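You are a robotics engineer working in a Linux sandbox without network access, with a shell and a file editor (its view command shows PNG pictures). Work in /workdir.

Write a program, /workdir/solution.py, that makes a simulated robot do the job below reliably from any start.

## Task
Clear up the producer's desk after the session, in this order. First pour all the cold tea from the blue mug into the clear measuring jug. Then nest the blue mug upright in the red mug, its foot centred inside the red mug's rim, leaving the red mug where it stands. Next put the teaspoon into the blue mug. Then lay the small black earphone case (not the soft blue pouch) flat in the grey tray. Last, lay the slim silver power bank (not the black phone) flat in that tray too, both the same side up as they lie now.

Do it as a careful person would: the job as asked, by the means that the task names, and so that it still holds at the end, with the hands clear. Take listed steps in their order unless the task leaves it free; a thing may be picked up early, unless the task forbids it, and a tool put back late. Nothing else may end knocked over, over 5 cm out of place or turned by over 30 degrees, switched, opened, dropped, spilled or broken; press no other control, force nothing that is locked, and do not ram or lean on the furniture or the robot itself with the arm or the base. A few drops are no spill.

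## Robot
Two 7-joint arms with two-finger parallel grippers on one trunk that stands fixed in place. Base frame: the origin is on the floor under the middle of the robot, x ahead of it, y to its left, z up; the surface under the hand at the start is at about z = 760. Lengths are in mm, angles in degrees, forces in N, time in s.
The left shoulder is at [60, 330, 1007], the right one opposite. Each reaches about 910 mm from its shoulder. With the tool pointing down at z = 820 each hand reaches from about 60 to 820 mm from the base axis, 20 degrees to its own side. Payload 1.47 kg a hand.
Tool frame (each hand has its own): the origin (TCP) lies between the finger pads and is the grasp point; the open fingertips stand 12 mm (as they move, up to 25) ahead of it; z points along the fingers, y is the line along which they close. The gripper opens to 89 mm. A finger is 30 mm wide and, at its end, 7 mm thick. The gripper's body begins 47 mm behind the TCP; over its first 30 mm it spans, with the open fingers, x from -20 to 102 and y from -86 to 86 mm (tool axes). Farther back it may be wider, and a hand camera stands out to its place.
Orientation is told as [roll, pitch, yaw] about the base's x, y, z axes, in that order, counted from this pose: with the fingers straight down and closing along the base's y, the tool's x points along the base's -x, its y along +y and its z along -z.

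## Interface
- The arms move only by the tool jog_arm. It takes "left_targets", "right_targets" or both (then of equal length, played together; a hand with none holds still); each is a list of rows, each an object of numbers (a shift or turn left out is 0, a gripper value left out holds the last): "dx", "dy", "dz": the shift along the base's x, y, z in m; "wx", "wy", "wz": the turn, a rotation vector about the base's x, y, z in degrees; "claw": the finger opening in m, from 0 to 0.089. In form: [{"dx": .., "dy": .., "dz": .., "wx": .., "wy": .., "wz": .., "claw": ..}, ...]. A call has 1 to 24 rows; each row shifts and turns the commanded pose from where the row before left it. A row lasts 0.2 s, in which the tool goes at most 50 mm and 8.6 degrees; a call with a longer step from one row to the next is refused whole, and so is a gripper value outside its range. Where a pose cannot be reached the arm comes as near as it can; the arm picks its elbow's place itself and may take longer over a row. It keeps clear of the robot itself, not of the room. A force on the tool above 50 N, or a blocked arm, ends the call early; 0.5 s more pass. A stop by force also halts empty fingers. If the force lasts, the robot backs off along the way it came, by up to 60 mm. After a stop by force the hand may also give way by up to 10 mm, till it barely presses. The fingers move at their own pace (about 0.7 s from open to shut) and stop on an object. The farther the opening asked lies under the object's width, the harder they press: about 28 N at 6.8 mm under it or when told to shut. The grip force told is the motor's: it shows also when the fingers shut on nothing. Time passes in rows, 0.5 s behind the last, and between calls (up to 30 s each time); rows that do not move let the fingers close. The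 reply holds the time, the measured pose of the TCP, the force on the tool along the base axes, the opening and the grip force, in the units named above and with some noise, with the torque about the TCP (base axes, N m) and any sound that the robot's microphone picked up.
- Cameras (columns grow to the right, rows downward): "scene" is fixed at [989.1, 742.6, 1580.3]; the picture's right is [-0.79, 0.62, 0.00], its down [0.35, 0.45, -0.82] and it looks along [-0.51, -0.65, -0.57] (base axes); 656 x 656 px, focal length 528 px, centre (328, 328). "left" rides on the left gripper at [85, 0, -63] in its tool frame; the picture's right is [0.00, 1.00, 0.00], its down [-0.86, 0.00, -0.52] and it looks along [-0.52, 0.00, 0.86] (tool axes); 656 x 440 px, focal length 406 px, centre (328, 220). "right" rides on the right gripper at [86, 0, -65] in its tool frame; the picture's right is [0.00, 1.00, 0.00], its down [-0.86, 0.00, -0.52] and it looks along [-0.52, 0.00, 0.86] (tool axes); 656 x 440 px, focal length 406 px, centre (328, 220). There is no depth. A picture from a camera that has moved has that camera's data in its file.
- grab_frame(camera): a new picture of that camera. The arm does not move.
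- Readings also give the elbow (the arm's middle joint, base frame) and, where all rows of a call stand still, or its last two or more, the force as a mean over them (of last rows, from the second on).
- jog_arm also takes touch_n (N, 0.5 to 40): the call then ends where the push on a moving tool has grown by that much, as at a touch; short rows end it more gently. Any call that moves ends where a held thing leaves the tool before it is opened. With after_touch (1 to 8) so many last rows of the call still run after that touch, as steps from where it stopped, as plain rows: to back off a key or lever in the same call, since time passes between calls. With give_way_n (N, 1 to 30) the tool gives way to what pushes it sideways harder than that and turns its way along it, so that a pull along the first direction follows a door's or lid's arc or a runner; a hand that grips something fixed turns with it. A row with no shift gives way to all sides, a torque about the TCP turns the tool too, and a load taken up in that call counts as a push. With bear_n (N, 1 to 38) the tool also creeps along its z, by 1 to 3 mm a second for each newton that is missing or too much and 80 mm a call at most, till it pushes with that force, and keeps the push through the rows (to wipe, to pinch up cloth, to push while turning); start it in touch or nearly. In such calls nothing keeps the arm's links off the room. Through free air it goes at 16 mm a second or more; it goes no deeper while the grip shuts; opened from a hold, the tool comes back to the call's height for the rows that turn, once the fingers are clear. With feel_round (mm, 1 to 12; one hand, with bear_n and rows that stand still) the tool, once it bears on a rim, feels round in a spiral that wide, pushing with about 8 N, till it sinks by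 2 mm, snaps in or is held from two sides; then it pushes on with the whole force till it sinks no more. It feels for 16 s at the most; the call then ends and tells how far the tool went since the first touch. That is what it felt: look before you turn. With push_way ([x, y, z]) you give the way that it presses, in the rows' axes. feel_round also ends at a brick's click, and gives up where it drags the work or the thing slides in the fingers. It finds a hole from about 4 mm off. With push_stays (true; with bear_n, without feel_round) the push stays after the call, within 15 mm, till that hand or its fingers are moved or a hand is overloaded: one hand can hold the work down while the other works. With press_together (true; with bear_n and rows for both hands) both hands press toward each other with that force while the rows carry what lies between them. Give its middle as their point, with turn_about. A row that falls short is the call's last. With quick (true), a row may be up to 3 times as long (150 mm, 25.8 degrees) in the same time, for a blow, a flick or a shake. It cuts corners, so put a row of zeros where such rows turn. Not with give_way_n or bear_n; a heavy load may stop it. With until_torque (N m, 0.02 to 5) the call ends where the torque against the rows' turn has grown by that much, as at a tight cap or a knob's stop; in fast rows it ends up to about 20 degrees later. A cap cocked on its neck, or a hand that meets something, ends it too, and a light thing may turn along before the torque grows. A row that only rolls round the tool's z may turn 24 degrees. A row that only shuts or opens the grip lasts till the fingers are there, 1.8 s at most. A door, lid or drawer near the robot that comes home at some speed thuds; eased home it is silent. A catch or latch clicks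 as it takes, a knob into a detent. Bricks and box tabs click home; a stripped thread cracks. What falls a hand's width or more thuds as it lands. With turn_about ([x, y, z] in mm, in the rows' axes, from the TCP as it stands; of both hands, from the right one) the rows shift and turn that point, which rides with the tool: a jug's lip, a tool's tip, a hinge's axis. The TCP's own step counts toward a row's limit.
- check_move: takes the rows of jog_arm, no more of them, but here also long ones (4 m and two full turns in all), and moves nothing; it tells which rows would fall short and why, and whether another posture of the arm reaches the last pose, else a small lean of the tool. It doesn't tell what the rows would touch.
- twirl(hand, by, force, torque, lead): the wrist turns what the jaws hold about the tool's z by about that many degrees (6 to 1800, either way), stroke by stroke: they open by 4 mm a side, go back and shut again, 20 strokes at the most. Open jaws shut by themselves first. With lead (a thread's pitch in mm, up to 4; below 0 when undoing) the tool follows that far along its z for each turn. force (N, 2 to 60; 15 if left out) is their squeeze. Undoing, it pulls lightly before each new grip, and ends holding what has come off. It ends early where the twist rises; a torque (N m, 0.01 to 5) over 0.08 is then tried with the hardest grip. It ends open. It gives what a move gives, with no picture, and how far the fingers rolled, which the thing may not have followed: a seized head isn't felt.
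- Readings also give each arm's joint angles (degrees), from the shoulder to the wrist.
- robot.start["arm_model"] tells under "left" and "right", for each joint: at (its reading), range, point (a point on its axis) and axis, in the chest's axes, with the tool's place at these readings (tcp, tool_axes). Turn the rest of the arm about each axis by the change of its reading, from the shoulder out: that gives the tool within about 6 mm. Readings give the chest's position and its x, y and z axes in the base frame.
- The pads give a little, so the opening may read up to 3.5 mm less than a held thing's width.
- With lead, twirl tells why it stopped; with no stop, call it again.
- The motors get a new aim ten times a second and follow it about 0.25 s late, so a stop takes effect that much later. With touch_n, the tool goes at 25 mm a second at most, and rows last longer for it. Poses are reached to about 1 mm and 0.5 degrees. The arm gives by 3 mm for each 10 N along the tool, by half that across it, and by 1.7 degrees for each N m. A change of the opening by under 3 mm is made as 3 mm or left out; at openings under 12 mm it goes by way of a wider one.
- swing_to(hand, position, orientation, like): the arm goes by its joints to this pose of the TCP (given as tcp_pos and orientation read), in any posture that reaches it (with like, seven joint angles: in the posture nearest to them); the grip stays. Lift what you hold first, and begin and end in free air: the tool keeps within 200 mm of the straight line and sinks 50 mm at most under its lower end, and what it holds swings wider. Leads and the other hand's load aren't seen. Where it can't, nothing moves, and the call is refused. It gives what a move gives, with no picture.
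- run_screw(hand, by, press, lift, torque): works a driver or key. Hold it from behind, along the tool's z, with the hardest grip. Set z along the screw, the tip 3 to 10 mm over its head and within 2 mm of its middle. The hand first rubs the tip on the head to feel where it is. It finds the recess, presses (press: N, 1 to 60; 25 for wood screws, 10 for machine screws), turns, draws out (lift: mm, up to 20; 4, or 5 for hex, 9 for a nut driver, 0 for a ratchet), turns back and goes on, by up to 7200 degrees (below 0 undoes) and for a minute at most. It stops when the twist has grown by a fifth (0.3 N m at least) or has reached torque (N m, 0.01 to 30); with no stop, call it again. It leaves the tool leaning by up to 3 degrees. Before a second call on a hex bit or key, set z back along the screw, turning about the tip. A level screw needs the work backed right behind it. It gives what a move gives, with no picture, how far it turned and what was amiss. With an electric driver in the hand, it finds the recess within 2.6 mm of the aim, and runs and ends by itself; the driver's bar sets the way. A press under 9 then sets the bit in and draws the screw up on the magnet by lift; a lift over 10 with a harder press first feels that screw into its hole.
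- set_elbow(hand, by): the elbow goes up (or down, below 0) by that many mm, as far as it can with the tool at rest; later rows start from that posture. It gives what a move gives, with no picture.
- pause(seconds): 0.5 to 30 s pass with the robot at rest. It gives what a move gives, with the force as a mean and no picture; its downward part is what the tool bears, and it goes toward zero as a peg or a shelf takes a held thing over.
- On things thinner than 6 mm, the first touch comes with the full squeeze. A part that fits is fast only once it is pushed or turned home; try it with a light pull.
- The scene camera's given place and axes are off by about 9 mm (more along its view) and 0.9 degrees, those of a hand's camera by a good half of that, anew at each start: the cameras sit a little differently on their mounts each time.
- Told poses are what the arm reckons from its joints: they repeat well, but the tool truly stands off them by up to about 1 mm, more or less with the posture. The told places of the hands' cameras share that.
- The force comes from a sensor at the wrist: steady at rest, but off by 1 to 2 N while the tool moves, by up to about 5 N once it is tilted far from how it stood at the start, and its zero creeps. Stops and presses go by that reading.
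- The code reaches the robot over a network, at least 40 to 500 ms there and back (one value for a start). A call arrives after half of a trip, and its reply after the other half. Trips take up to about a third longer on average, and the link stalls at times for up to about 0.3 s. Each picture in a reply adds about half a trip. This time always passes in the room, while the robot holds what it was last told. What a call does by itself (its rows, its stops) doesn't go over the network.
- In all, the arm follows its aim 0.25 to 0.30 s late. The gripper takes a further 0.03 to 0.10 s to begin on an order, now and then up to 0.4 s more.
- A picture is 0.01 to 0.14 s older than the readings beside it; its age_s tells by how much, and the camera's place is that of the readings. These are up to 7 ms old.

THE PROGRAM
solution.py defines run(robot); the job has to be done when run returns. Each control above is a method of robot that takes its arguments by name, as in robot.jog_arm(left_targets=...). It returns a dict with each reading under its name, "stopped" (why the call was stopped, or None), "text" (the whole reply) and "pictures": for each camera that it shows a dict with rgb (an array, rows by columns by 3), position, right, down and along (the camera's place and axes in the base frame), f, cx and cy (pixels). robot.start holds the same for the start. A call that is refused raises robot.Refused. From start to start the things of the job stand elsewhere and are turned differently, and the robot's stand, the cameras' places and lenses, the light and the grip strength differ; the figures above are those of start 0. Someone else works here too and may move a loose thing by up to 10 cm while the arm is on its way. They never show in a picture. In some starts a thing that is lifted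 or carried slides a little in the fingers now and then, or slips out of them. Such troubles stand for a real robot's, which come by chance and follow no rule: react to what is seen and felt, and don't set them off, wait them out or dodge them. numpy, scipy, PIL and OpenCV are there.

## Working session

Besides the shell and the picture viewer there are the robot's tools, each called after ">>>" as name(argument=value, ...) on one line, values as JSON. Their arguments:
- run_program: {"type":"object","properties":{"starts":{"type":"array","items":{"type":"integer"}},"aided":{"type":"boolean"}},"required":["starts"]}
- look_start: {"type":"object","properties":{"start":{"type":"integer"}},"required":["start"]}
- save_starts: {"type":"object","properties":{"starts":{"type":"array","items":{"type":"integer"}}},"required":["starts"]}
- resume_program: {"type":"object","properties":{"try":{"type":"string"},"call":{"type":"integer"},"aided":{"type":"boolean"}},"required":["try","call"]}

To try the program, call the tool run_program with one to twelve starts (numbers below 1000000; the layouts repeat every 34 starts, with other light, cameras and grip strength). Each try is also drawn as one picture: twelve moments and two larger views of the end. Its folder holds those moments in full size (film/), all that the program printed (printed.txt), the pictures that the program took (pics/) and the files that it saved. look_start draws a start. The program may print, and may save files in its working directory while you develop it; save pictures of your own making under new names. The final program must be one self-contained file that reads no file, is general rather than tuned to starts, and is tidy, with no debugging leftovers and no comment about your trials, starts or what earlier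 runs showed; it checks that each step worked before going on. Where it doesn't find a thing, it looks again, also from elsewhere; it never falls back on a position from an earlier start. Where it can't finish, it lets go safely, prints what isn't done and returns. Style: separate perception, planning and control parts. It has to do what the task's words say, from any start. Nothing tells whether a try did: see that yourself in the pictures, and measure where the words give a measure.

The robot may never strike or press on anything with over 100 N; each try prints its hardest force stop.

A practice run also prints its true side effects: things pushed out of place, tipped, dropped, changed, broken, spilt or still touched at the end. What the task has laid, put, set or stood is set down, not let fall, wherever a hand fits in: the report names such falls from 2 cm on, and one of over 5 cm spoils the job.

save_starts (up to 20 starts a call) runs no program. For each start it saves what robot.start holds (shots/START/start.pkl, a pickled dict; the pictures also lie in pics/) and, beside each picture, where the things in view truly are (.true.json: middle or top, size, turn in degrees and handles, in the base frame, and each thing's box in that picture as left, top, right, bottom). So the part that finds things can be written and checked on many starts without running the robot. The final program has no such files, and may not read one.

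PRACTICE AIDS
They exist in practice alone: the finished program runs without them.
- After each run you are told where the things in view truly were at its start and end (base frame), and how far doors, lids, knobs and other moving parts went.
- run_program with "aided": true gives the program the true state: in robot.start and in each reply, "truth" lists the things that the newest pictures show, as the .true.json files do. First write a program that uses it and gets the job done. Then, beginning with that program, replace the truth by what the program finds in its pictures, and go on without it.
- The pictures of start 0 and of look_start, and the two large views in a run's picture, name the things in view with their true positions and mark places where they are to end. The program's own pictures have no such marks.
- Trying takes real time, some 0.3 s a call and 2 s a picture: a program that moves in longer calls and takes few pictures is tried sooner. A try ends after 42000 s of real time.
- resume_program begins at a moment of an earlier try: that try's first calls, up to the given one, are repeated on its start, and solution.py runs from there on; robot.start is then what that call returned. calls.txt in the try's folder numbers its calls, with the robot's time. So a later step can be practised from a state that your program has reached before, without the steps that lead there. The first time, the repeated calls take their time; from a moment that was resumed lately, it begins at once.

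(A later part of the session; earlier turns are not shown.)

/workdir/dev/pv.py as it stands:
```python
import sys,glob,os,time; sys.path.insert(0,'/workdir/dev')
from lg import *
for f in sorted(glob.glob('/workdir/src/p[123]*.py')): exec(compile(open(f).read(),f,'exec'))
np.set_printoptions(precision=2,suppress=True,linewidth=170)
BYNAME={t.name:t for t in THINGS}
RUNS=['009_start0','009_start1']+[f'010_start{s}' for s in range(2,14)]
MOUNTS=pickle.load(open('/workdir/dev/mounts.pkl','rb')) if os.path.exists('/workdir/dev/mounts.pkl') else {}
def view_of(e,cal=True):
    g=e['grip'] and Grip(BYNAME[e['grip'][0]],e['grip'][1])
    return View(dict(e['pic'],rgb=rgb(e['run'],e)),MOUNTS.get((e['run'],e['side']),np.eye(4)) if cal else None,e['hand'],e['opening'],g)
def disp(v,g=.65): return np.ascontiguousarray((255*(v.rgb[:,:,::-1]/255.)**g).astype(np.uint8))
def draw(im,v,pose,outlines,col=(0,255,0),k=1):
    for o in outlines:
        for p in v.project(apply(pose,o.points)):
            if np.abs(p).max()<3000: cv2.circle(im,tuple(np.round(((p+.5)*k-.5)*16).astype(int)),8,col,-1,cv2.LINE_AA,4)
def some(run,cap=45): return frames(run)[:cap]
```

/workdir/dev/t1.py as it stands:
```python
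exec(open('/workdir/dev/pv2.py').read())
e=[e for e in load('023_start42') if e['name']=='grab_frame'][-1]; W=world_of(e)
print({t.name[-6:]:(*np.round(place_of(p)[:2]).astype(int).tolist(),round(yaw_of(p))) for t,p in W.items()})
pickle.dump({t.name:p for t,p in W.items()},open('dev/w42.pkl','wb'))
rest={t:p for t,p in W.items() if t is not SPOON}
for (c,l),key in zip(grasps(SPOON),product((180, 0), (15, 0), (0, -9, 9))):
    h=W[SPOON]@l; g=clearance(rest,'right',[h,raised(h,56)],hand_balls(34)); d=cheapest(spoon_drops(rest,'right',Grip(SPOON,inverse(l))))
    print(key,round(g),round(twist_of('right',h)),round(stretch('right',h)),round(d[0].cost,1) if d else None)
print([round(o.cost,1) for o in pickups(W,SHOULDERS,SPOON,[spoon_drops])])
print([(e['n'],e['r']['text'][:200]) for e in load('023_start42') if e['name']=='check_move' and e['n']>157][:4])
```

```bash
cd /workdir && cat dev/pv2.py; cat dev/mock.py; cat dev/harness.py; ls runs | tail -30
```

```text
exec(open('/workdir/dev/pv.py').read())
for f in sorted(glob.glob('/workdir/src/p[4-9]*.py')): exec(compile(open(f).read(),f,'exec'))
def live(e):
    g=e['grip'] and Grip(BYNAME[e['grip'][0]],e['grip'][1])
    return View(dict(e['pic'],rgb=rgb(e['run'],e)),e['mount'],e['hand'],e['opening'],g)
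def frame(run,n): return [e for e in frames(run) if e['n']==n][0]
def world_of(e): return {BYNAME[k]:v for k,v in e['world'].items() if k in BYNAME}
"""kinematic mock: control flow + clearance along executed rows"""
import sys,time,glob,traceback; sys.path.insert(0,'dev')
for f in sorted(glob.glob('src/p*.py')): exec(compile(open(f).read(),f,'exec'))
from layouts import layout
def world_of(s):
    o=layout(s); W={}
    for k,t,z,d in(('blue',BLUE,DESK,0),('red',RED,DESK,0),('jug',JUG,DESK,0),('spoon',SPOON,DESK,0),('case',CASE,SLEEVE,90),('bank',BANK,DESK,90),('tray',TRAY,DESK,0)):
        W[t]=standing([*o[k][:2],z],np.degrees(o[k][2])+d)
    return W
def cloud_of(t):
    return np.vstack([np.column_stack([np.c_[np.linspace(p.x-p.length/2,p.x+p.length/2,9),np.full(9,y*p.width/2*.8)],np.zeros(9)]) for p in t.prisms for y in(-1,0,1)])
def plan_gap(W,t,pose):
    c=apply(pose,cloud_of(t))
    return min(Prism(p.length,p.width,p.corner,-999,999,p.x).distance(apply(inverse(W[o]),c)).min() for o in W if o is not t for p in o.prisms)
class Mock:
    class Refused(Exception): pass
    def __init__(s,W,rng,moves):
        s.W,s.rng=W,rng; s.P={'left':hand_pose([307,90,1250],180),'right':hand_pose([342,-189,1258],180)}; s.gap={'left':89.,'right':89.}; s.held={}; s.n=0; s.tea=True
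        s.near={}; s.moves=moves; s.start=s.reply(); s.far=0
    def reply(s,stopped=None,text=''):
        r=dict(stopped=stopped,text=text,pictures={'left':None,'right':None}); s.n+=1
        for h,p in s.P.items():
            r.update({h+'_tcp_pos':place_of(p).copy(),h+'_orientation':Rotation.from_matrix(p[:3,:3]@FINGERS_DOWN).as_euler('xyz',degrees=True),h+'_finger_gap':s.gap[h],h+'_finger_force':28*(h in s.held),
                      h+'_mean force':[0,0,0],h+'_joint angles':[0,0,0,0,0,0,(1 if h=='left' else -1)*getattr(s,'tw',{}).get(h,twist_of(h,p))]})
        return r
    def pause(s,**k): return s.reply()
    def set_elbow(s,**k): return s.reply()
    def grab_frame(s,**k): return s.reply()
    def swing_to(s,hand,position,orientation,like):
        p=shift(position); p[:3,:3]=Rotation.from_euler('xyz',orientation,degrees=True).as_matrix()@FINGERS_DOWN; s.P[hand]=p; s.tw={**getattr(s,'tw',{}),hand:twist_of(hand,p)}; return s.reply()
    @staticmethod
    def step(p,row): return stepped(p,1000*np.array([row.get(k,0) for k in('dx','dy','dz')]),np.array([row.get(k,0.) for k in('wx','wy','wz')]))
    def check_move(s,**k):
        (key,rows),=k.items(); h=key[:-8]; p=s.P[h]
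        for row in rows:
            p=s.step(p,row)
            if stretch(h,p)>648: return s.reply(text='fall short')
        return s.reply()
    def depth(s,h,p):
        if h not in s.held: return DESK-apply(p,[[a,b*7/2,fingertip(7)] for a in(-15,15) for b in(-1,1)])[:,2].min()
        t,off=s.held[h]; q=p@off
        if t is BLUE: d=level_distance(q,s.W[RED]); return (DESK if d>60 else NESTED if d<2 else DESK+95)-q[2,3]
        if t is SPOON: return (s.W[BLUE][2,3]+MUG_FLOOR if level_distance(q,s.W[BLUE])<40 else DESK)-apply(q,[[70,0,8],[-70,0,0]])[:,2].min()
        return (DESK+TRAY_FLOOR if is_in_tray(t,standing([*place_of(q)[:2],DESK],yaw_of(q)),s.W[TRAY]) else s.W0[t][2,3])-q[2,3]
    def jog_arm(s,touch_n=None,**k):
        (key,rows),=k.items(); h=key[:-8]; assert 0<len(rows)<=24
        who=[x.name for x in traceback.extract_stack() if x.name in('locate','take','approach','pour','nest','seat','hover_over','lie_in_tray','spoon_is_in_mug','is_nested','recover','park','stow','stow_spoon','prepare','let_go','lower')]
        for row in rows:
            p=s.step(s.P[h],row); m,w=step_between(s.P[h],p); assert np.linalg.norm(m)<=50.01 and np.linalg.norm(w)<8.6
            if 'claw' in row:
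                s.gap[h]=1000*row['claw']
                if h in s.held:
                    t,_=s.held.pop(h)
                    if t is SPOON and s.W[t][2,3]>850: s.hide=s.n+2
                else:
                    for t in(BLUE,SPOON,CASE,BANK):
                        if t in s.W and s.gap[h]<t.grip_width and level_distance(p,s.W[t])<50 and p[2,3]<s.W[t][2,3]+t.height+20: s.held[h]=(t,inverse(p)@s.W[t]); s.gap[h]=t.grip_width
            if touch_n and s.depth(h,p)>0:
                s.P[h]=raised(p,s.depth(h,p)); s.carry(h); return s.reply('touch')
            if stretch(h,p)>648: s.far=max(s.far,stretch(h,p))
            s.tw[h]+=wrap(twist_of(h,p)-s.tw[h]); s.maxtw=max(getattr(s,'maxtw',0),abs(s.tw[h]))
            s.P[h]=p; s.carry(h)
            if not touch_n and 'claw' not in row and who[-1:] not in(['let_go'],['seat'],['take'],['lower'],['stow_spoon']) or who[-1:]==['take']:
                b=Grip(*s.held[h]).balls() if h in s.held else hand_balls(s.gap[h])
                for t in s.W:
                    if h in s.held and t is s.held[h][0] or t is SPOON and s.n<getattr(s,'hide',0)+1: continue
                    if who[-1]=='take' and h not in s.held and level_distance(p,s.W[t])<52: continue
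                    g=clearance({t:s.W[t]},h,[p],b); key=(who[-1],t.name)
                    if g<7: s.near[key]=min(round(g),s.near.get(key,99))
        if who[-1:]==['hover_over'] and s.P[h][2,3]>s.W0[BANK][2,3]+100:
            for t in list(s.moves):
                if t in s.W and level_distance(s.P[h],s.W[t])<90:
                    s.moves.remove(t)
                    for _ in range(200):
                        q=shift(s.rng.uniform(30,100)*heading(s.rng.uniform(0,360)))@s.W[t]
                        if plan_gap(s.W,t,q)>8 and 300<q[0,3]<760 and (t is not CASE or level_distance(q,s.W[t])<50): s.W[t]=q; break
        return s.reply()
    def carry(s,h):
        if h in s.held:
            t,off=s.held[h]; s.W[t]=s.P[h]@off
            if t is BLUE and lean_of(s.W[t])>100: s.tea=False
@dataclass
class View: picture:object; mount:object; hand:object; opening:object; grip:object
def find(view,t,before): return Sighting(1.,M.W[t].copy(),M.W[t][2,3]) if t in M.W else None
held_mug=lambda v:v.hand@v.grip.offset
nested_mug=lambda v,r,y:M.W[BLUE]
spoon_in_mug=lambda v,m:M.W[SPOON] if M.W[SPOON][2,3]>850 else None
has_tea=lambda v,p:M.tea
calibrated_mount=lambda v:np.eye(4)
if len(sys.argv)>3:
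    _c=Workplace.choose
    def choose(self,options,arm=None):
        o=_c(self,options,arm); p=o.poses[1]; side=o.side or arm.side
        if o.grip: print('>',o.grip.thing.name[-6:],side[0],'c%.1f tilt%.0f tw%.0f d%.0f'%(o.cost,np.degrees(np.arccos(-p[2,2])),twist_of(side,p),stretch(side,p)),np.round(place_of(self.world[o.grip.thing])[:2]),round(yaw_of(self.world[o.grip.thing])),'mug',np.round(place_of(self.world[BLUE])[:2]),round(yaw_of(self.world[BLUE])),file=sys.stderr)
        return o
    Workplace.choose=choose
import io,contextlib
for k in range(int(sys.argv[1]),int(sys.argv[2])):
    rng=np.random.default_rng(k); W=world_of(k%34); M=Mock(W,rng,[] if k<34 else [BLUE,SPOON,CASE,BANK]); M.W0=dict(W); t0=time.time(); o=io.StringIO()
    with contextlib.redirect_stdout(o): run(M)
    txt=[l[:45] for l in o.getvalue().splitlines() if 'cleared' not in l]
    if txt or M.near or M.far or len(sys.argv)>3: print(k,'calls',M.n,'%.0fs'%(time.time()-t0),'far',round(M.far),'tw',round(M.maxtw),M.near,txt[:2],txt[-1:] if len(txt)>2 else '',flush=True)
    if txt and len(sys.argv)>3: print({t.name[-6:]:(*np.round(place_of(p)[:2]).astype(int).tolist(),round(yaw_of(p))) for t,p in M.W.items()}); import pickle; pickle.dump({t.name:p for t,p in M.W.items()},open(f'dev/w{k}.pkl','wb'))


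# ---------------- practice harness
import pickle, time as _time, traceback
LOG = []; STATE = dict(truth=[], calls=0, known={}, err={})
NAMES = {'measuring jug': (JUG, 13.5, 0), 'teaspoon': (SPOON, 0, 0), 'earphone case': (CASE, 0, 90), 'slim power bank': (BANK, 0, 90), 'drive tray': (TRAY, 0, 0)}
def true_poses(truth):
    out = {}; mugs = []
    for t in truth or []:
        if 'centre' not in t:
            if t['name'] == 'drive tray' and TRAY not in out: out[TRAY] = (standing([*t['top'][:2], DESK], t['yaw']), 0)
            continue
        c = np.array(t['centre'], float)
        if t['name'] == 'mug':
            p = c - 19 * heading(t['yaw']); p[2] = c[2] - 47.3; mugs.append((standing(p, t['yaw']), t['tilt']))
        elif t['name'] in NAMES:
            th, off, dy = NAMES[t['name']]; p = c - off * heading(t['yaw']); p[2] = c[2] - th.height / 2
            out[th] = (standing(p, t['yaw'] + dy), t['tilt'])
    K = STATE['known']
    if len(mugs) == 2: out[BLUE], out[RED] = mugs
    elif len(mugs) == 1 and RED in K:
        out[RED if np.linalg.norm(place_of(mugs[0][0]) - place_of(K[RED][0])) < 3 else BLUE] = mugs[0]
    for th, (p, tl) in out.items():
        if p[2, 3] < DESK + 1.2: p[2, 3] = DESK
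    return out
class Spy:
    def __init__(s, robot): s._r = robot; s.start = robot.start; s.Refused = robot.Refused; s.job = None; s.last = robot.start; s.note(robot.start, 'start')
    def note(s, r, name):
        T = true_poses(r.get('truth')); K = STATE['known']
        for th, (p, tl) in T.items():
            held = s.job and any(a.grip and a.grip.thing is th for a in s.job.arms.values())
            if th in K and not held and not K[th][2] and np.linalg.norm(place_of(p) - place_of(K[th][0])) > 3 and not (th is SPOON and p[2, 3] > 850):
                print('  TRUTH moved', th.name, np.round(place_of(K[th][0])), '->', np.round(place_of(p)), 'tilt', tl, 'call', STATE['calls'], name)
            K[th] = (p, tl, held)
        STATE['truth'] = r.get('truth'); STATE['T'] = T
    def __getattr__(s, name):
        f = getattr(s._r, name)
        def g(**kw):
            STATE['calls'] += 1
            r = f(**kw); s.note(r, name)
            if name not in ('grab_frame', 'check_move'): s.last = r
            e = dict(n=STATE['calls'], name=name, kw=kw, r={k: v for k, v in r.items() if k != 'pictures'}, stack=[x.name for x in traceback.extract_stack()[:-1] if x.name in STACK])
            if name == 'grab_frame':
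                side = kw['camera']; a = s.job.arms[side]
                e.update(side=side, pic={k: v for k, v in r['pictures'][side].items() if k != 'rgb'}, hand=a.pose, opening=a.opening, mount=a.mount,
                         grip=a.grip and (a.grip.thing.name, a.grip.offset.copy()), world={t.name: p.copy() for t, p in s.job.world.items()},
                         true={t.name: v for t, v in STATE['T'].items()}, known={t.name: v[:2] for t, v in STATE['known'].items()}, finds=[])
                STATE['e'] = e
            if name == 'check_move' and 'short' in r['text']: STATE['short'] = STATE.get('short', 0) + 1
            if r.get('stopped') and 'as much as' not in r['stopped']: print('  stop', STATE['calls'], r['stopped'][:110])
            LOG.append(e); return r
        return g
STACK = {'locate', 'calibrate', 'take', 'approach', 'pour', 'nest', 'seat', 'is_nested', 'spoon_is_in_mug', 'lie_in_tray', 'stow_spoon', 'stow', 'hover_over', 'move_mug', 'prepare', 'inspect', 'recover', 'lower'}
def _spy(name, tell):
    f = globals()[name]
    def g(*a):
        r = f(*a); tell(r, *a); return r
    globals()[name] = g
def _note(what, r): STATE['e']['finds'].append((what, r))
def _found(r, view, thing, before):
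    who = [x.name for x in traceback.extract_stack()]
    if 'take_stock' in who: return
    _note(thing.name, r and (r.merit, r.pose))
    if r is None and 'sight' in who and STATE['e']['stack'][-1] != 'pour': print('  miss', thing.name, STATE['calls'], STATE['e']['stack'][-1])
    if r and thing in STATE['T'] and ('sight' in who or r.merit > SURE):
        d = level_distance(r.pose, STATE['T'][thing][0])
        if d > 5: print('  off', thing.name, round(d, 1), 'merit %.2f' % r.merit, STATE['calls'], STATE['e']['stack'][-1])
def _mug(what):
    def tell(r, view, *a):
        _note(what, r)
        if r is None: print('  miss', what, STATE['calls'], STATE['e']['stack'][-1])
        elif lean_of(r) > (1.8 if STATE['e']['stack'][-1] in ('seat', 'is_nested') else 5): print('  lean', what, round(lean_of(r), 1), 'true', STATE['T'].get(BLUE, (0, None))[1], STATE['calls'])
    return tell
_spy('find', _found); _spy('held_mug', _mug('held')); _spy('nested_mug', _mug('nested'))
_spy('calibrated_mount', lambda r, views: r is None and print('  no mount', STATE['calls'], len(views)))
_run, _Job = run, Job
def run(robot):
    spy = Spy(robot); t0 = _time.process_time()
    class J(_Job):
        def __init__(s, r): super().__init__(r); spy.job = s
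        def attempt(s, step):
            ok = super().attempt(step); STATE.setdefault('steps', []).append(STATE['calls']); return ok
        def take_stock(s, views):
            super().take_stock(views); K = STATE['known']
            bad = {t.name: round(level_distance(s.world[t], K[t][0])) if t in s.world else None for t in THINGS if t in K and (t not in s.world or level_distance(s.world[t], K[t][0]) > 8)}
            if bad: print('  stock', bad, STATE['calls'])
    globals()['Job'] = J
    try: _run(spy)
    finally:
        pickle.dump(LOG, open('log.pkl', 'wb')); print('  steps', STATE.get('steps'), 'tilts', [STATE['known'][t][1] for t in (BLUE, RED, CASE, BANK) if t in STATE['known']], 'short', STATE.get('short'), 'cpu %.0f' % (_time.process_time() - t0))
017_start16
018_start25
019_start24
020_start26
020_start27
020_start28
020_start29
020_start30
020_start31
020_start32
020_start33
021_start29
022_start20
022_start29
022_start33
022_start34
022_start35
022_start36
022_start37
022_start38
023_start35
023_start39
023_start40
023_start41
023_start42
023_start43
023_start44
023_start45
023_start46
023_start47
```

```bash
cd /workdir && cat src/p3a_views.py
```

```text
# ======================================================================================
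# Perception: pictures, and outlines fitted to them
# ======================================================================================

CLEAR_EDGE = 4.0                # a slope of so many times the picture's grain


@dataclass(eq=False)
class View:
    """A picture from a hand's camera, with the part that the hand and its load hide."""
    picture: dict
    mount: np.ndarray           # the camera's true pose in its told frame, or None while that is not known
    hand: np.ndarray
    opening: float
    grip: Grip

    def __post_init__(self):
        picture = self.picture
        self.told = np.eye(4)
        self.told[:3] = np.column_stack([picture[key] for key in ("right", "down", "along", "position")])
        self.calibrated = self.mount is not None
        self.camera = self.told @ self.mount if self.calibrated else self.told
        self.focal, self.centre = picture["f"], np.array([picture["cx"], picture["cy"]]) - 0.5
        self.rgb = cv2.GaussianBlur(picture["rgb"].astype(np.float32), (0, 0), 0.9)
        self.brightness = np.log(np.median(self.rgb) + 8)
        tones = np.log(self.rgb + 60)
        self.tones = tones / np.median(np.abs(np.gradient(tones, axis=1)))      # slopes come in units of the grain
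        tips = [self.hand @ shift([0, side * self.opening / 2, fingertip(self.opening)]) for side in (-1, 1)]
        self.free = self.near = self._unhidden(tips, [FINGER_HULL * [1, side, 1] for side in (-1, 1)])
        if self.grip:       # `free` is where the desk shows; `near` is where a mug at the fingers does
            self.free = self.free * self._unhidden([self.hand @ self.grip.offset], [self.grip.thing.hull])
            self.near = self._unhidden([], [])

    def _unhidden(self, poses, hulls):
        mask = np.zeros(self.rgb.shape[:2], np.uint8)
        mask[3:-3, 3:-3] = 1
        for pose, hull in zip(poses, hulls):
            corners = self.project(apply(pose, hull)).clip(-5000, 5000).astype(np.int32)
            cv2.fillConvexPoly(mask, cv2.convexHull(corners), 0)
        return cv2.erode(mask, np.ones((7, 7), np.uint8), borderValue=1).astype(np.float32)

    @cached_property
    def edges(self):
        """The products xx, xy and yy of the picture's slopes, scaled so that any clear edge counts as 1."""
        down, right = np.gradient(self.tones, axis=(0, 1))
        products = np.dstack([np.mean(a * b, axis=-1) for a, b in ((right, right), (right, down), (down, down))])
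        scale = self.near / (products[..., 0] + products[..., 2] + CLEAR_EDGE ** 2)
        return cv2.GaussianBlur(products * scale[..., None], (0, 0), 1.2)

    def project(self, points, camera=None):
        local = apply(inverse(self.camera if camera is None else camera), points)
        return self.focal * local[..., :2] / np.maximum(local[..., 2:], 10.0) + self.centre

    def scale_at(self, point):
        """Pixels to the millimetre."""
        return self.focal / max(apply(inverse(self.camera), point)[2], 10.0)

    def on_level(self, pixels, height):
        rays = np.column_stack([(pixels - self.centre) / self.focal, np.ones(len(pixels))]) @ self.camera[:3, :3].T
        return place_of(self.camera) + rays * (height - self.camera[2, 3]) / np.minimum(rays[:, 2:], -0.2)

    def colours(self, points, mask=None):
        """The colours at those of the points that are in sight."""
        pixels = self.project(points).reshape(1, -1, 2)
        return sample(self.rgb, pixels)[sample(self.free if mask is None else mask, pixels) > 0.99]

    def roughness(self, points):
        """From 0 to 1, how full of edges the picture is at those of the points that are in sight."""
        pixels = self.project(points).reshape(1, -1, 2)
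        values = sample(self.edges, pixels)[sample(self.free, pixels) > 0.99]
        return values[:, ::2].sum() / max(len(values), 1)

    def agreement(self, pixels, across):
        """From -1 to 1, how well the edges at the pixels run square to the directions `across`."""
        xx, xy, yy = np.moveaxis(sample(self.edges, pixels), -1, 0)
        u, v = np.moveaxis(across, -1, 0)
        return (u * u - v * v) * (xx - yy) + 4 * u * v * xy

    def beside(self, points, hull):
        """Which points are seen beside the body that the hull's points span."""
        corners = self.project(hull).astype(np.float32)
        corners = cv2.convexHull(corners)[:, 0]
        sides, reach = np.roll(corners, -1, axis=0) - corners, self.project(points)[..., None, :] - corners
        return np.any(sides[:, 0] * reach[..., 1] < sides[:, 1] * reach[..., 0], axis=-1)


def sample(image, pixels):
    return cv2.remap(image, pixels.astype(np.float32), None, cv2.INTER_LINEAR)


# ---------------------------------------------------------------- cues: how a profile across an outline shows it

PROFILE_STEP = 0.5              # pixels


def slope(profile):
    return np.gradient(profile, PROFILE_STEP, axis=1)


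def any_edge(profile, _):
    return np.sqrt(np.mean(slope(profile) ** 2, axis=-1))


def white_inside(profile, _):
    """White against red or blue shows best in green."""
    return -slope(profile[..., 1])


def light_inside(profile, _):
    return -slope(profile).min(axis=-1)


def dark_inside(profile, _):
    return slope(profile[..., 1])


def light_ridge(profile, scale):
    """A line of about 3 mm that is lighter than both its sides."""
    rise = slope(profile.mean(-1))
    half = max(round(1.7 * scale / PROFILE_STEP), 3)
    return np.minimum(np.roll(rise, half, axis=1), -np.roll(rise, -half, axis=1))


@dataclass(frozen=True, eq=False)
class Outline:
    """Points along an edge of a thing, in its frame, with the outward normals."""
    points: np.ndarray
    normals: np.ndarray
    cue: object = any_edge

    @property
    def tangents(self):
        return np.cross(UP, self.normals)

    def part(self, chosen):
        return Outline(self.points[chosen], self.normals[chosen], self.cue)


def polygon(corners, height, cue=any_edge, spacing=3.0):
    """The outline through corners that run anticlockwise."""
    corners = np.vstack([corners, corners[:1]])
    marks = np.concatenate([[0], np.cumsum(np.linalg.norm(np.diff(corners, axis=0), axis=1))])
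    spots = np.linspace(0, marks[-1], 2 * round(marks[-1] / spacing / 2), endpoint=False)

    def at(spots):
        return np.column_stack([np.interp(spots % marks[-1], marks, column) for column in corners.T] + [0 * spots])

    normals = np.cross(at(spots + 0.5) - at(spots - 0.5), UP)
    return Outline(at(spots) + height * UP, normals / np.linalg.norm(normals, axis=1, keepdims=True), cue)


def rounded_box(length, width, corner, height, cue=any_edge):
    angles = np.arange(2.5, 360, 5)
    directions = heading(angles)[:, :2]
    return polygon(np.sign(directions) * (np.array([length, width]) / 2 - corner) + corner * directions, height, cue)


def circle(radius, height, cue=any_edge):
    return rounded_box(2 * radius, 2 * radius, radius, height, cue)


class Trace:
    """How strongly a view shows an outline at each distance across where a pose puts it."""

    def __init__(self, view, outline, pose, reach, mask=None):
        pixels = view.project(apply(pose, outline.points))
        along = view.project(apply(pose, outline.points + outline.tangents)) - pixels
        outward = view.project(apply(pose, outline.points + outline.normals)) - pixels
        along /= np.linalg.norm(along, axis=1, keepdims=True) + 1e-9
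        across = along[:, ::-1] * [1, -1]
        across *= np.sign(np.sum(across * outward, axis=1, keepdims=True))
        self.view, self.outline, self.pixels, self.across = view, outline, pixels, across
        self.offsets = np.arange(-reach - 8, reach + 8.1, PROFILE_STEP)
        spots = pixels[:, None] + self.offsets[:, None] * across[:, None]
        profile = np.mean([sample(view.tones, spots + step * along[:, None]) for step in (-2, -1, 0, 1, 2)], axis=0)
        self.free = sample(view.free if mask is None else mask, spots) > 0.99
        self.scale = view.scale_at(apply(pose, outline.points.mean(0)))
        self.strength = np.maximum(outline.cue(profile, self.scale), 0)
        before, after = (np.roll(self.strength, step, axis=1) for step in (1, -1))
        peaks = (self.strength >= before) & (self.strength > after)
        self.peaks = peaks * self.free * self.strength ** 2 / (self.strength ** 2 + CLEAR_EDGE ** 2)

    def offsets_of(self, pixels):
        return np.sum((pixels - self.pixels) * self.across, axis=1)

    def pull(self, at, spread):
        """Where the edges near the offsets `at` draw each point, and how hard."""
        weights = self.peaks * np.sqrt(self.strength) * np.exp(-0.5 * ((self.offsets - at[:, None]) / spread) ** 2)
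        total = weights.sum(axis=1) + 1e-9
        return weights @ self.offsets / total, total / (total + 1.0)

    @property
    def in_sight(self):
        return self.free[:, np.abs(self.offsets) <= 2].all(axis=1)

    @property
    def support(self):
        """For each point, up to 1, how well an edge of the right kind and direction bears it out."""
        near = self.peaks * np.exp(-0.5 * (self.offsets / max(1.2, 0.7 * self.scale)) ** 2)
        return (near.max(axis=1) + self.view.agreement(self.pixels[None], self.across)[0]) / 2


def settle(traces, predict, stiffness, spread):
    """The parameters at which the pixels that `predict` gives lie best on the traces' edges."""
    def offsets(values):
        return np.concatenate([trace.offsets_of(pixels) for trace, pixels in zip(traces, predict(values))])

    values = np.zeros(len(stiffness))
    jacobian = np.column_stack([(offsets(0.01 * unit) - offsets(values)) / 0.01 for unit in np.eye(len(values))])
    cuts = np.cumsum([len(trace.pixels) for trace in traces])[:-1]
    for width in np.repeat(np.geomspace(spread, 1.2, 4), 3):
        pulls = [trace.pull(at, width) for trace, at in zip(traces, np.split(jacobian @ values, cuts))]
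        targets, weights = map(np.concatenate, zip(*pulls))
        weighted = jacobian.T * weights
        values = np.linalg.solve(weighted @ jacobian + np.diag(stiffness), weighted @ targets)
    return values


def nudged(pose, values, freedom):
    """The pose moved in its own frame, by values for the chosen ones of three shifts and three turns."""
    change = np.zeros(6)
    change[list(freedom)] = values
    return pose @ shift(change[:3]) @ turn(change[3:])


def fit(view, outlines, pose, freedom, slack, mask=None):
    """The pose near a given one, `slack` off at most, at which the outlines lie on the picture's edges."""
    for spread in (max(slack * view.scale_at(place_of(pose)) / 2, 1.5), 1.5):
        traces = [Trace(view, outline, pose, 3 * spread, mask) for outline in outlines]
        values = settle(traces, lambda values: [view.project(apply(nudged(pose, values, freedom), outline.points))
                                                for outline in outlines], np.full(len(freedom), 0.05), spread)
        pose = nudged(pose, values, freedom)
    return pose


# ---------------------------------------------------------------- the search for an outline

CELL = 2.5
DESK_AREA = np.array([[180.0, -760.0], [960.0, 760.0]])


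def edge_map(view, height, xs, ys):
    """The edges as they would lie on a level, each as a complex number at twice the angle of its normal."""
    grid = np.dstack([*np.meshgrid(xs, ys), np.full((len(ys), len(xs)), height)])
    pixels = view.project(grid)
    blur = 0.5 * CELL * view.scale_at(view.on_level(view.centre[None], height)[0])
    xx, xy, yy = np.moveaxis(sample(cv2.GaussianBlur(view.edges * view.free[..., None], (0, 0), blur), pixels), -1, 0)
    along_y, along_x = np.gradient(pixels, axis=(0, 1))
    u, v = np.moveaxis(along_x + 1j * along_y, -1, 0)
    field = (xx * u * u + 2 * xy * u * v + yy * v * v) / (np.abs(u) ** 2 + np.abs(v) ** 2 + 1e-9) * 2
    return field.astype(np.complex64)


def search(view, outlines, level, yaws):
    """The poses on a level at which the outlines agree with the picture's edges, the best first."""
    rows, columns = view.free.shape
    seen = view.on_level(np.array(list(product((0, columns), (0, rows)))), level)[:, :2]
    low, high = np.maximum(seen.min(0) - 70, DESK_AREA[0]), np.minimum(seen.max(0) + 70, DESK_AREA[1])
    if np.any(high < low + 100):
        return []
    xs, ys = (start + CELL * np.arange(fft.next_fast_len(int((end - start) / CELL))) for start, end in zip(low, high))
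    spectra = [fft.fft2(edge_map(view, level + outline.points[:, 2].mean(), xs, ys)) for outline in outlines]
    scores = []
    for yaw in yaws:
        total = 0
        for outline, spectrum in zip(outlines, spectra):
            points, normals = (apply(turn(yaw * UP), part) for part in (outline.points, outline.normals))
            cells = np.round(points[:, 1::-1] / CELL).astype(int) % spectrum.shape
            stencil = np.zeros_like(spectrum)
            np.add.at(stencil, tuple(cells.T), (normals[:, 0] + 1j * normals[:, 1]) ** 2)
            total = total + spectrum * fft.fft2(stencil).conj()
        scores.append(fft.ifft2(total).real)
    best, turns = np.max(scores, axis=0), np.argmax(scores, axis=0)
    peaks = np.argwhere(best == cv2.dilate(best, np.ones((7, 7), np.uint8)))
    peaks = peaks[np.argsort(-best[tuple(peaks.T)])[:40]]
    return [standing([xs[column], ys[row], level], yaws[turns[row, column]]) for row, column in peaks]
```

```bash
cd /workdir && cat src/p3b_things.py
```

```text
# ======================================================================================
# Perception: the things
# ======================================================================================

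ON_LEVEL = (0, 1, 5)            # the freedom of a thing that lies or stands on something


def mirrored(half):
    half = np.array(half, float)
    return np.vstack([half, half[-2:0:-1] * [1, -1]])


MUG_RIM = circle(39.3, BLUE.height - 1, white_inside)
MUG_BOTTOM = circle(34.0, MUG_FLOOR + 1.5, dark_inside)
MUG_HANDLE = np.array([[46, 0, 80], [52, 0, 80], [58, 0, 79], [64, 0, 76], [69, 0, 70], [72, 0, 62], [73, 0, 53],
                       [71, 0, 44], [66, 0, 36], [60, 0, 30], [53, 0, 25]], float)
JUG_SPOUT = [(-55, 27.5), (-68, 11), (-71.5, 0)]
JUG_RIM = polygon(mirrored([*59 * heading(np.arange(0, 126, 5))[:, :2], *JUG_SPOUT]), JUG.height)
JUG_BASE = circle(49.0, 3.0)
SPOON_EDGE = polygon(mirrored([(70, 0), (68, 6), (62, 11.5), (55, 14), (47, 14.5), (38, 13), (30, 9), (24, 3),
                               (15, 2.2), (-20, 3.2), (-50, 5), (-63, 5), (-68, 3.5), (-70, 0)]), 0.0)
SPOON_EDGE.points[:, 2] = np.interp(SPOON_EDGE.points[:, 0], [-55, -30, 0, 17, 30, 70], [2, 6, 11.5, 13, 10, 10])
CASE_PIPING = rounded_box(71, 53, 12, CASE.height, light_ridge)
CASE_WAIST = rounded_box(85, 66, 16, 16)
BANK_EDGE = rounded_box(93.5, 48, 3, 11, light_inside)
TRAY_RIM = rounded_box(247, 127, 8, TRAY.height, light_ridge)
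SPOON_BOWL = np.vstack([share * heading(np.arange(0, 360, 15)) * [22, 13, 0] + [46, 0, 8] for share in (0.5, 0.9)])
SPOON_HALO = Outline(SPOON_EDGE.points[::2] + 9 * SPOON_EDGE.normals[::2], np.tile(X, (len(SPOON_EDGE.points[::2]), 1)))
BANK_LABEL = np.array([[x, y, BANK.height] for x in (17, 20.5, 24) for y in range(-12, 13, 3)], float)


def inside(outline):
    return np.vstack([outline.points * [share, share, 1] for share in (0.3, 0.55, 0.8)])


def around(outline, distance):
    return outline.points + distance * outline.normals


def log_colour(view, points, mask=None):
    colours = view.colours(points, mask)
    return np.log(np.median(colours, axis=0) + 8) if len(colours) else np.full(3, np.nan)


def glaze(thing, tones):
    """How much of a mug's own colour there is in logarithmic colours."""
    return tones @ ([-1.0, 0.0, 1.0] if thing is BLUE else [1.0, -0.6, -0.4])


def handle_contrast(view, thing, pose):
    """For each of the yaws, how far a handle there would stand out from its background in the mug's colour."""
    yaws = np.arange(0, 360, 3)
    handles = np.array([apply(pose @ turn(yaw * UP), MUG_HANDLE + side * Y)
                        for yaw, side in product(yaws, (-13, -2, 2, 13))])
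    pixels = view.project(handles)
    tints = glaze(thing, np.log(sample(view.rgb, pixels) + 8)).reshape(len(yaws), 4, -1)
    shown = (view.beside(handles, apply(pose, thing.hull)) & (sample(view.free, pixels) > 0.99)).reshape(tints.shape)
    contrast = np.minimum(tints[:, 1] - tints[:, 0], tints[:, 2] - tints[:, 3]).clip(-0.5, 0.5)
    counted = shown.all(axis=1)
    return yaws, gaussian_filter1d((contrast * counted).sum(axis=1) / (counted.sum(axis=1) + 3), 1.0, mode="wrap")


def mug_tint(view, pose):
    """How much bluer than its white lining a mug is outside, on its wall or else on the edge of its rim."""
    ring = circle(39.0, 0.0)
    facing = ring.points[ring.normals @ apply(inverse(pose), place_of(view.camera)) > 39]
    wall = apply(pose, np.vstack([facing + z * UP for z in range(15, 95, 15)]))
    wall = wall[view.beside(wall, apply(pose, around(MUG_RIM, 2.5)))] if len(wall) else wall
    outside = wall if len(wall) > 8 and len(view.colours(wall)) > 8 else apply(pose, MUG_RIM.points)
    return glaze(BLUE, log_colour(view, outside) - log_colour(view, apply(pose, around(MUG_RIM, -3))))


def evidence(view, outlines, pose, mask=None):
    """For each outline, the share that is in sight and its support; and how firmly they fix the place."""
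    traces = [Trace(view, outline, pose, 3, mask) for outline in outlines]
    normals = np.vstack([trace.outline.normals[:, :2] * np.sqrt(trace.support.clip(0) * trace.in_sight)[:, None]
                         for trace in traces])
    return (np.array([trace.in_sight.mean() for trace in traces]),
            np.array([(trace.support * trace.in_sight).sum() / (trace.in_sight.sum() + 1) for trace in traces]),
            np.linalg.eigvalsh(normals.T @ normals)[0])


def mug_with_axis(view, pose, mask):
    """An empty mug's pose with its lean, from its rim and the edge of its floor; None if that is not seen."""
    leans = np.array(list(product(np.arange(-27, 27.1, 1.5), repeat=2)))
    swings = Rotation.from_rotvec(np.column_stack([leans, 0 * leans[:, 0]]), degrees=True).as_matrix()
    rim = pose @ shift(BLUE.height * UP)
    sides = []
    for distance in (-2.5, 2.5):
        points = apply(rim, (around(MUG_BOTTOM, distance)[::2] - BLUE.height * UP) @ swings.transpose(0, 2, 1))
        sides.append(sample(view.tones[..., 1], view.project(points)))
    shown = (sample(mask, view.project(points)) > 0.99) & ~view.beside(points, apply(pose, around(MUG_RIM, -4)))
    best = (np.tanh((sides[1] - sides[0]) / 15) * shown).sum(axis=1).argmax()
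    pose = rim @ turn([*leans[best], 0]) @ shift(-BLUE.height * UP)
    for slack in (4, 2):
        floor = MUG_BOTTOM.part(~view.beside(apply(pose, MUG_BOTTOM.points), apply(pose, around(MUG_RIM, -5))))
        if len(floor.points) < 0.45 * len(MUG_BOTTOM.points):
            return None
        pose = fit(view, [MUG_RIM, floor], pose, range(5), slack, mask)
    return pose if evidence(view, [MUG_RIM, floor], pose, mask)[1].min() > 0.35 else None


@dataclass(frozen=True)
class Looks:
    """How a thing shows, and the least that a find needs."""
    outlines: tuple
    yaws: range
    support: tuple              # for each outline
    in_sight: float             # of the first outline
    firmness: float = 7.0
    leeway: float = 0.06        # how much less support will do where the thing is expected
    levels: tuple = (DESK,)
    halo: tuple = ()            # outlines that only steer the search, away from long straight edges


NESTED = DESK + RED.height - NEST_DEPTH
LOOKS = {BLUE: Looks((MUG_RIM,), range(1), (0.68,), 0.6, levels=(DESK, NESTED)),
         RED: Looks((MUG_RIM,), range(1), (0.68,), 0.6),
         JUG: Looks((JUG_RIM, JUG_BASE), range(0, 360, 20), (0.38, 0.3), 0.7),
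         SPOON: Looks((SPOON_EDGE,), range(0, 360, 5), (0.55,), 0.85, 2.5, halo=(SPOON_HALO,)),
         CASE: Looks((CASE_PIPING, CASE_WAIST), range(0, 180, 6), (0.21, 0.4), 0.85, levels=(SLEEVE, DESK + 2)),
         BANK: Looks((BANK_EDGE,), range(0, 180, 6), (0.64,), 0.85, leeway=0.18, levels=(DESK + 1,)),
         TRAY: Looks((TRAY_RIM,), range(0, 180, 3), (0.64,), 0.4, 19.0)}
AS_EXPECTED = 12.0
FARTHEST_MOVE = 220.0


@dataclass(frozen=True)
class Sighting:
    merit: float
    fitted: np.ndarray
    level: float

    @property
    def pose(self):
        return raised(self.fitted, self.level - self.fitted[2, 3])


def shown_outlines(view, thing, pose):
    """The thing's outlines, without what the thing itself hides."""
    if thing is CASE:
        shown = view.beside(apply(pose, CASE_WAIST.points), apply(pose, around(CASE_PIPING, 1)))
        return CASE_PIPING, CASE_WAIST.part(shown)
    return LOOKS[thing].outlines


def has_texture(view, thing, pose):
    """Whether the surface at a pose, which may be a little off, looks like the thing's."""
    if thing is SPOON:
        return view.roughness(apply(pose, SPOON_BOWL)) > view.roughness(apply(pose, around(SPOON_EDGE, 8))) + 0.36
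    if thing is BANK:
        first, middle, last = (view.roughness(apply(pose, BANK_LABEL * [along, 1, 1])) for along in (-1, 0.2, 1))
        return (max(first, last) > min(first, middle, last) + 0.18
                and log_colour(view, apply(pose, inside(BANK_EDGE))).mean() > view.brightness + 0.1)
    if thing is CASE:
        lid = apply(pose, inside(CASE_PIPING))
        colour = log_colour(view, lid)
        return (view.roughness(lid) < 0.3 and colour[0] < colour[2] - 0.12 and colour.mean() < view.brightness + 0.12
                and (pose[2, 3] < SLEEVE - 15 or has_sleeve_around(view, pose, colour)))
    return True


def has_sleeve_around(view, pose, lid):
    """Whether the case lies on something much bluer than its black lid."""
    colours = view.colours(apply(pose, around(CASE_WAIST, 9) * [1, 1, 0]))
    return len(colours) > 20 and np.percentile(glaze(BLUE, np.log(colours + 8) - lid), 80) > 0.3


def is_that_mug(view, thing, pose):
    """Whether a ring is a mug's light rim round a dark inside, with the right colour outside."""
    depths = view.colours(apply(pose, inside(MUG_RIM)))[:, 0]
    rim = log_colour(view, apply(pose, around(MUG_RIM, -2.5)))[0]
    if len(depths) == 0 or not rim > np.log(np.percentile(depths, 20) + 8) + 0.6:
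        return False
    tint = mug_tint(view, pose)
    return tint > 0.03 if thing is BLUE else tint < -0.06


def sightings(view, thing, before):
    """All the places where the view seems to show the thing."""
    looks, seeds = LOOKS[thing], []
    for level in looks.levels if before is not None else looks.levels[:1]:
        found = search(view, looks.outlines + looks.halo, level, looks.yaws)
        seeds += list(islice((seed for seed in found if (before is None or level_distance(seed, before) < FARTHEST_MOVE)
                              and has_texture(view, thing, seed)), 4))
    usual = looks.levels[0]
    if before is not None:
        usual = min(looks.levels, key=lambda level: abs(level - before[2, 3]))
        seeds.append(standing([*place_of(before)[:2], usual], yaw_of(before)))
    for seed in seeds:
        outlines = shown_outlines(view, thing, seed)
        pose = fit(view, outlines, seed, ON_LEVEL if view.calibrated else ON_LEVEL + (2,), 5)
        in_sight, support, firmness = evidence(view, outlines, pose)
        expected = before is not None and np.linalg.norm(place_of(pose) - place_of(before)) < AS_EXPECTED
        margins = (support - looks.support + looks.leeway * expected)[in_sight >= min(in_sight[0], 0.25)]
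        if (margins.min() > 0 and in_sight[0] > looks.in_sight * (0.7 if expected else 1.0)
                and firmness > looks.firmness and abs(pose[2, 3] - seed[2, 3]) < 35 and has_texture(view, thing, pose)
                and (thing not in (BLUE, RED) or expected or is_that_mug(view, thing, pose))):
            yield Sighting(margins.mean() + 0.12 * (seed[2, 3] == usual) + 0.3 * in_sight[0], pose, seed[2, 3])


def best_of(sightings):
    return max(filter(None, sightings), key=lambda sighting: sighting.merit, default=None)


def find(view, thing, before):
    """The best sighting of a thing that was last seen at `before`, or None."""
    best = best_of(sightings(view, thing, before))
    if best is None or thing not in (BLUE, RED):
        return best
    yaws, contrast = handle_contrast(view, thing, best.fitted)
    if contrast.max() > 0.12:
        return Sighting(best.merit + contrast.max(), best.fitted @ turn(yaws[contrast.argmax()] * UP), best.level)
    if before is not None and level_distance(best.pose, before) < AS_EXPECTED:
        return Sighting(best.merit, standing(place_of(best.fitted), yaw_of(before)), best.level)
    return best if thing is RED or best.level == NESTED else None


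def best_rim(view, guesses):
    """The pose, turned as one of the guesses, at which a mug's rim fits a close view best; or None."""
    poses = [fit(view, [MUG_RIM], guess, (0, 1, 2), 7, view.near) for guess in guesses]
    supports = [evidence(view, [MUG_RIM], pose, view.near)[1][0] for pose in poses]
    return poses[np.argmax(supports)] if max(supports) > 0.55 else None


def upper_tints(view, pose, height, distances):
    """How blue the picture is beside the upper arc of a ring round a mug, at some distances out from its wall."""
    ring = circle(39.0, height)
    rows = view.project(apply(pose, ring.points))[:, 1]
    arc = ring.part(rows < np.percentile(rows, 25))
    spots = np.array([apply(pose, around(arc, distance)) for distance in distances])
    return np.median(glaze(BLUE, np.log(sample(view.rgb, view.project(spots)) + 8)), axis=1).mean()


def swung_mug(view):
    """The rough pose of a held mug that has swung so far that its blue wall shows beyond its rim; or None."""
    expected, best, pose = view.grip.offset, 0.0, None
    pivot = shift(top_of(BLUE, expected))
    for swing, slid in product(range(-30, 61, 2), range(-24, 25, 3)):
        guess = view.hand @ shift(slid * X) @ pivot @ turn(swing * Y) @ inverse(pivot) @ expected
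        rim, foot = (view.project(apply(guess, ring.points))[:, 1].min() for ring in (MUG_RIM, MUG_BOTTOM))
        if 20 < foot < rim - 40:
            wall = min(upper_tints(view, guess, *band) for band in ((5, (-1, -3, -5)), (50, (0,)), (85, (0,))))
            steps = (wall - upper_tints(view, guess, 5, (1, 3, 5)), wall - upper_tints(view, guess, 94, (-1, -3, -5)))
            if min(steps) > 0.25 and sum(steps) > best:
                best, pose = sum(steps), guess
    return pose


def held_mug(view):
    """The pose of the mug in the hand, where it may have slid and swung between the pads; or None."""
    expected = view.hand @ view.grip.offset
    pose = best_rim(view, [shift(slid * view.hand[:3, 0]) @ expected @ shift(-sunk * UP)
                           for slid, sunk in ((0, -6), (0, 0), (0, 8), (0, 16), (0, 25), (0, 34), (-9, 0), (9, 0))])
    if pose is not None and not has_tea(view, pose):
        pose = mug_with_axis(view, pose, view.near)
    return swung_mug(view) if pose is None else pose


def nested_mug(view, red, yaw):
    """The pose of the blue mug in the red one, however it leans; or None."""
    seat = top_of(RED, red) - NEST_DEPTH * UP
    rims = [seed for seed in search(view, [MUG_RIM], NESTED, [0]) if level_distance(seed, red) < 50][:3]
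    leans = [np.cross(UP, place_of(rim) - seat) / BLUE.height for rim in rims]
    rim = best_rim(view, [shift(seat) @ turn(np.degrees(lean)) @ turn(yaw * UP) for lean in [np.zeros(3), *leans]])
    return None if rim is None else mug_with_axis(view, rim, view.near)


def spoon_in_mug(view, mug):
    """The pose of the teaspoon, if a straight handle is seen to rise from the mug's floor to its rim; or None."""
    shares = np.linspace(0.35, 0.95, 20)[:, None]
    feet = np.array([[x, y, MUG_FLOOR] for x, y in product(range(-28, 29, 4), repeat=2) if np.hypot(x, y) < 29])
    tops = around(MUG_RIM, -6)
    lines = feet[:, None, None] * (1 - shares) + tops[None, :, None] * shares
    pixels = view.project(apply(mug, lines)).reshape(-1, len(shares), 2)
    along = pixels[:, -1] - pixels[:, 0]
    length = np.linalg.norm(along, axis=1, keepdims=True)
    agreement = view.agreement(pixels, (along[:, ::-1] * [1, -1] / length)[:, None])
    scores = np.percentile(agreement, 25, axis=1) * (length[:, 0] > 22 * view.scale_at(top_of(BLUE, mug)))
    if scores.max() < 0.55:
        return None
    toward_handle = azimuth(tops[scores.argmax() % len(tops)])
    return mug @ standing(18 * heading(toward_handle) + 70 * UP, toward_handle + 180) @ turn(65 * Y) @ shift(-7 * UP)


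def has_tea(view, pose):
    """Whether the inside of the mug is the deep red of tea, against its white lining."""
    bottom, lining = (log_colour(view, apply(pose, points), view.near)
                      for points in (inside(MUG_BOTTOM), around(MUG_RIM, -4)))
    return -glaze(BLUE, bottom - lining) > 0.34


# ---------------------------------------------------------------- where a camera truly sits

class Mark:
    """The edge of a well-marked thing as one view shows it."""

    def __init__(self, view, thing, sighting, yaw):
        self.view, self.thing = view, thing
        spin = wrap(yaw_of(sighting.pose) - yaw, 180.0) if thing in (TRAY, BANK) else 0.0
        self.trace = Trace(view, LOOKS[thing].outlines[0], standing(place_of(sighting.fitted), yaw + spin), 4)
        self.offsets, weights = self.trace.pull(np.zeros(len(self.trace.pixels)), 1.2)
        self.weights = weights * self.trace.in_sight

    def misfit(self, mount, pose, swell):
        pixels = self.view.project(apply(pose, around(self.trace.outline, swell)), self.view.told @ mount)
        return (self.trace.offsets_of(pixels) - self.offsets) * self.weights


def adjusted(marks, poses):
    """The mount, and each mark's misfit, when the mount and the things are moved to fit the marks best."""
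    def misfits(values):
        mount, changes = nudged(np.eye(4), values[:6], range(6)), dict(zip(poses, values[6:].reshape(-1, 4)))
        moved = {thing: nudged(poses[thing], change[:3], ON_LEVEL) for thing, change in changes.items()}
        return [mark.misfit(mount, moved[mark.thing], changes[mark.thing][3]) for mark in marks]

    stiffness = np.concatenate([[0.2, 0.2, 0.2, 2, 2, 2], *([0.01, 0.01, 0.01 if thing in (TRAY, BANK) else 100, 30]
                                                         for thing in poses)])
    values = least_squares(lambda values: np.concatenate([values * stiffness, *misfits(values)]), 0 * stiffness,
                           loss="soft_l1", max_nfev=40).x
    return nudged(np.eye(4), values[:6], range(6)), [np.sqrt(np.mean(misfit ** 2)) for misfit in misfits(values)]


def calibrated_mount(views):
    """The camera's true pose in its told frame, at which the views agree about the things; None if they cannot."""
    marks, poses = [], {}
    for thing in (BLUE, RED, TRAY, BANK):
        seen = [(view, found) for view in views if (found := best_of(sightings(view, thing, None)))]
        groups = [[pair for pair in seen if level_distance(pair[1].pose, found.pose) < 35] for _, found in seen]
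        if len(group := max(groups, key=len, default=[])) > 1:
            poses[thing] = group[-1][1].pose
            marks += [Mark(view, thing, found, yaw_of(poses[thing])) for view, found in group]
    while len(marks) >= 4 and len({id(mark.view) for mark in marks}) >= 3:
        mount, misfits = adjusted(marks, poses)
        if max(misfits) < 1.0:
            return mount
        marks.pop(np.argmax(misfits))
    return None
```

```bash
cd /workdir && export OMP_NUM_THREADS=1 && cat dev/pv.py | head -40; cat dev/layouts.py | head -30; ls runs/023_start42; cat runs/023_start42/printed.txt; python dev/t1.py
```

```text
import sys,glob,os,time; sys.path.insert(0,'/workdir/dev')
from lg import *
for f in sorted(glob.glob('/workdir/src/p[123]*.py')): exec(compile(open(f).read(),f,'exec'))
np.set_printoptions(precision=2,suppress=True,linewidth=170)
BYNAME={t.name:t for t in THINGS}
RUNS=['009_start0','009_start1']+[f'010_start{s}' for s in range(2,14)]
MOUNTS=pickle.load(open('/workdir/dev/mounts.pkl','rb')) if os.path.exists('/workdir/dev/mounts.pkl') else {}
def view_of(e,cal=True):
    g=e['grip'] and Grip(BYNAME[e['grip'][0]],e['grip'][1])
    return View(dict(e['pic'],rgb=rgb(e['run'],e)),MOUNTS.get((e['run'],e['side']),np.eye(4)) if cal else None,e['hand'],e['opening'],g)
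def disp(v,g=.65): return np.ascontiguousarray((255*(v.rgb[:,:,::-1]/255.)**g).astype(np.uint8))
def draw(im,v,pose,outlines,col=(0,255,0),k=1):
    for o in outlines:
        for p in v.project(apply(pose,o.points)):
            if np.abs(p).max()<3000: cv2.circle(im,tuple(np.round(((p+.5)*k-.5)*16).astype(int)),8,col,-1,cv2.LINE_AA,4)
def some(run,cap=45): return frames(run)[:cap]
import json,numpy as np
def parse(things):
    o={}; mugs=[]
    for t in things:
        n=t['name']; c=np.array(t.get('centre',t.get('top')),float); y=np.radians(t.get('yaw',0)); u=np.array([np.cos(y),np.sin(y)])
        if n=='mug':
            m=np.r_[c[:2]-19*u,y]
            if not any(np.allclose(m,k) for k in mugs): mugs.append(m)
        elif n=='measuring jug': o['jug']=np.r_[c[:2]-14*u,y]
        elif n=='teaspoon': o['spoon']=np.r_[c[:2],y]
        elif n=='earphone case': o['case']=np.r_[c[:2],y]
        elif n=='slim power bank': o['bank']=np.r_[c[:2],y]
        elif n=='drive tray': o['tray']=np.r_[c[:2],y]
    o['blue'],o['red']=mugs[:2]
    return o
def layout(s):
    th=[]
    for c in ['scene','right','left']: th+=json.load(open(f'/workdir/shots/{s%34}/pics/000_{c}.true.json'))['things']
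    return parse(th)
if __name__=='__main__':
  for s in range(34):
    o=layout(s); d=lambda k,h:np.linalg.norm(o[k][:2]-[60,330*h])
    az=lambda k,h:np.degrees(np.arctan2(*(o[k][:2]-[60,330*h])[::-1]))
    w=lambda a:(a+180)%360-180
    w2=lambda a:(a+90)%180-90
    print(s,'blue %.0f h%.0f'%(d('blue',-1),w(np.degrees(o['blue'][2])-az('blue',-1))),'jug %.0f'%d('jug',-1),'red R%.0f L%.0f'%(d('red',-1),d('red',1)),'spoon R%.0f L%.0f'%(d('spoon',-1),d('spoon',1)),'bank R%.0f(%.0f) L%.0f(%.0f)'%(d('bank',-1),w2(np.degrees(o['bank'][2])+90-az('bank',-1)),d('bank',1),w2(np.degrees(o['bank'][2])+90-az('bank',1))),'case L%.0f'%d('case',1),'b-j %.0f b-r %.0f j-r %.0f'%tuple(np.linalg.norm(o[a][:2]-o[b][:2]) for a,b in[('blue','jug'),('blue','red'),('jug','red')]))
calls.txt
film.png
log.pkl
printed.txt
solution.py
  TRUTH moved teaspoon [ 378. -305.  760.] -> [ 399. -326.  760.] tilt 22 call 155 jog_arm
  TRUTH moved teaspoon [ 399. -326.  760.] -> [ 417. -345.  760.] tilt 0 call 156 pause
  miss teaspoon 157 hover_over
Setback: the teaspoon is not where it was expected
Setback: no way is in reach
Setback: no way is in reach
Setback: no way is in reach
Setback: no way is in reach
Setback: no way is in reach
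Not done: putting the teaspoon into the blue mug; laying the earphone case in the tray; laying the power bank in the tray; seeing that all still holds
  steps [73, 143, 220] tilts [0, 0, 0, 0] short None cpu 56
{'ue mug': (728, -288, -41), 'ed mug': (727, -289, -81), 'ng jug': (581, -322, 178), 'aspoon': (417, -344, -125), 'tray': (479, -21, 90), 'e case': (351, 417, 175), 'r bank': (736, -97, 20)}
(180, 15, 0) -17 54 339 7.7
(180, 15, -9) -2 56 307 9.6
(180, 15, 9) -32 52 373 9.6
(180, 0, 0) -12 52 307 1.8
(180, 0, -9) -6 51 274 2.5
(180, 0, 9) -24 52 342 2.5
(0, 15, 0) -17 -126 339 9.0
(0, 15, -9) -32 -128 373 10.8
(0, 15, 9) -2 -124 307 10.8
(0, 0, 0) -12 -128 307 3.1
(0, 0, -9) -24 -128 342 3.6
(0, 0, 9) -6 -129 274 3.6
[]
[]
```

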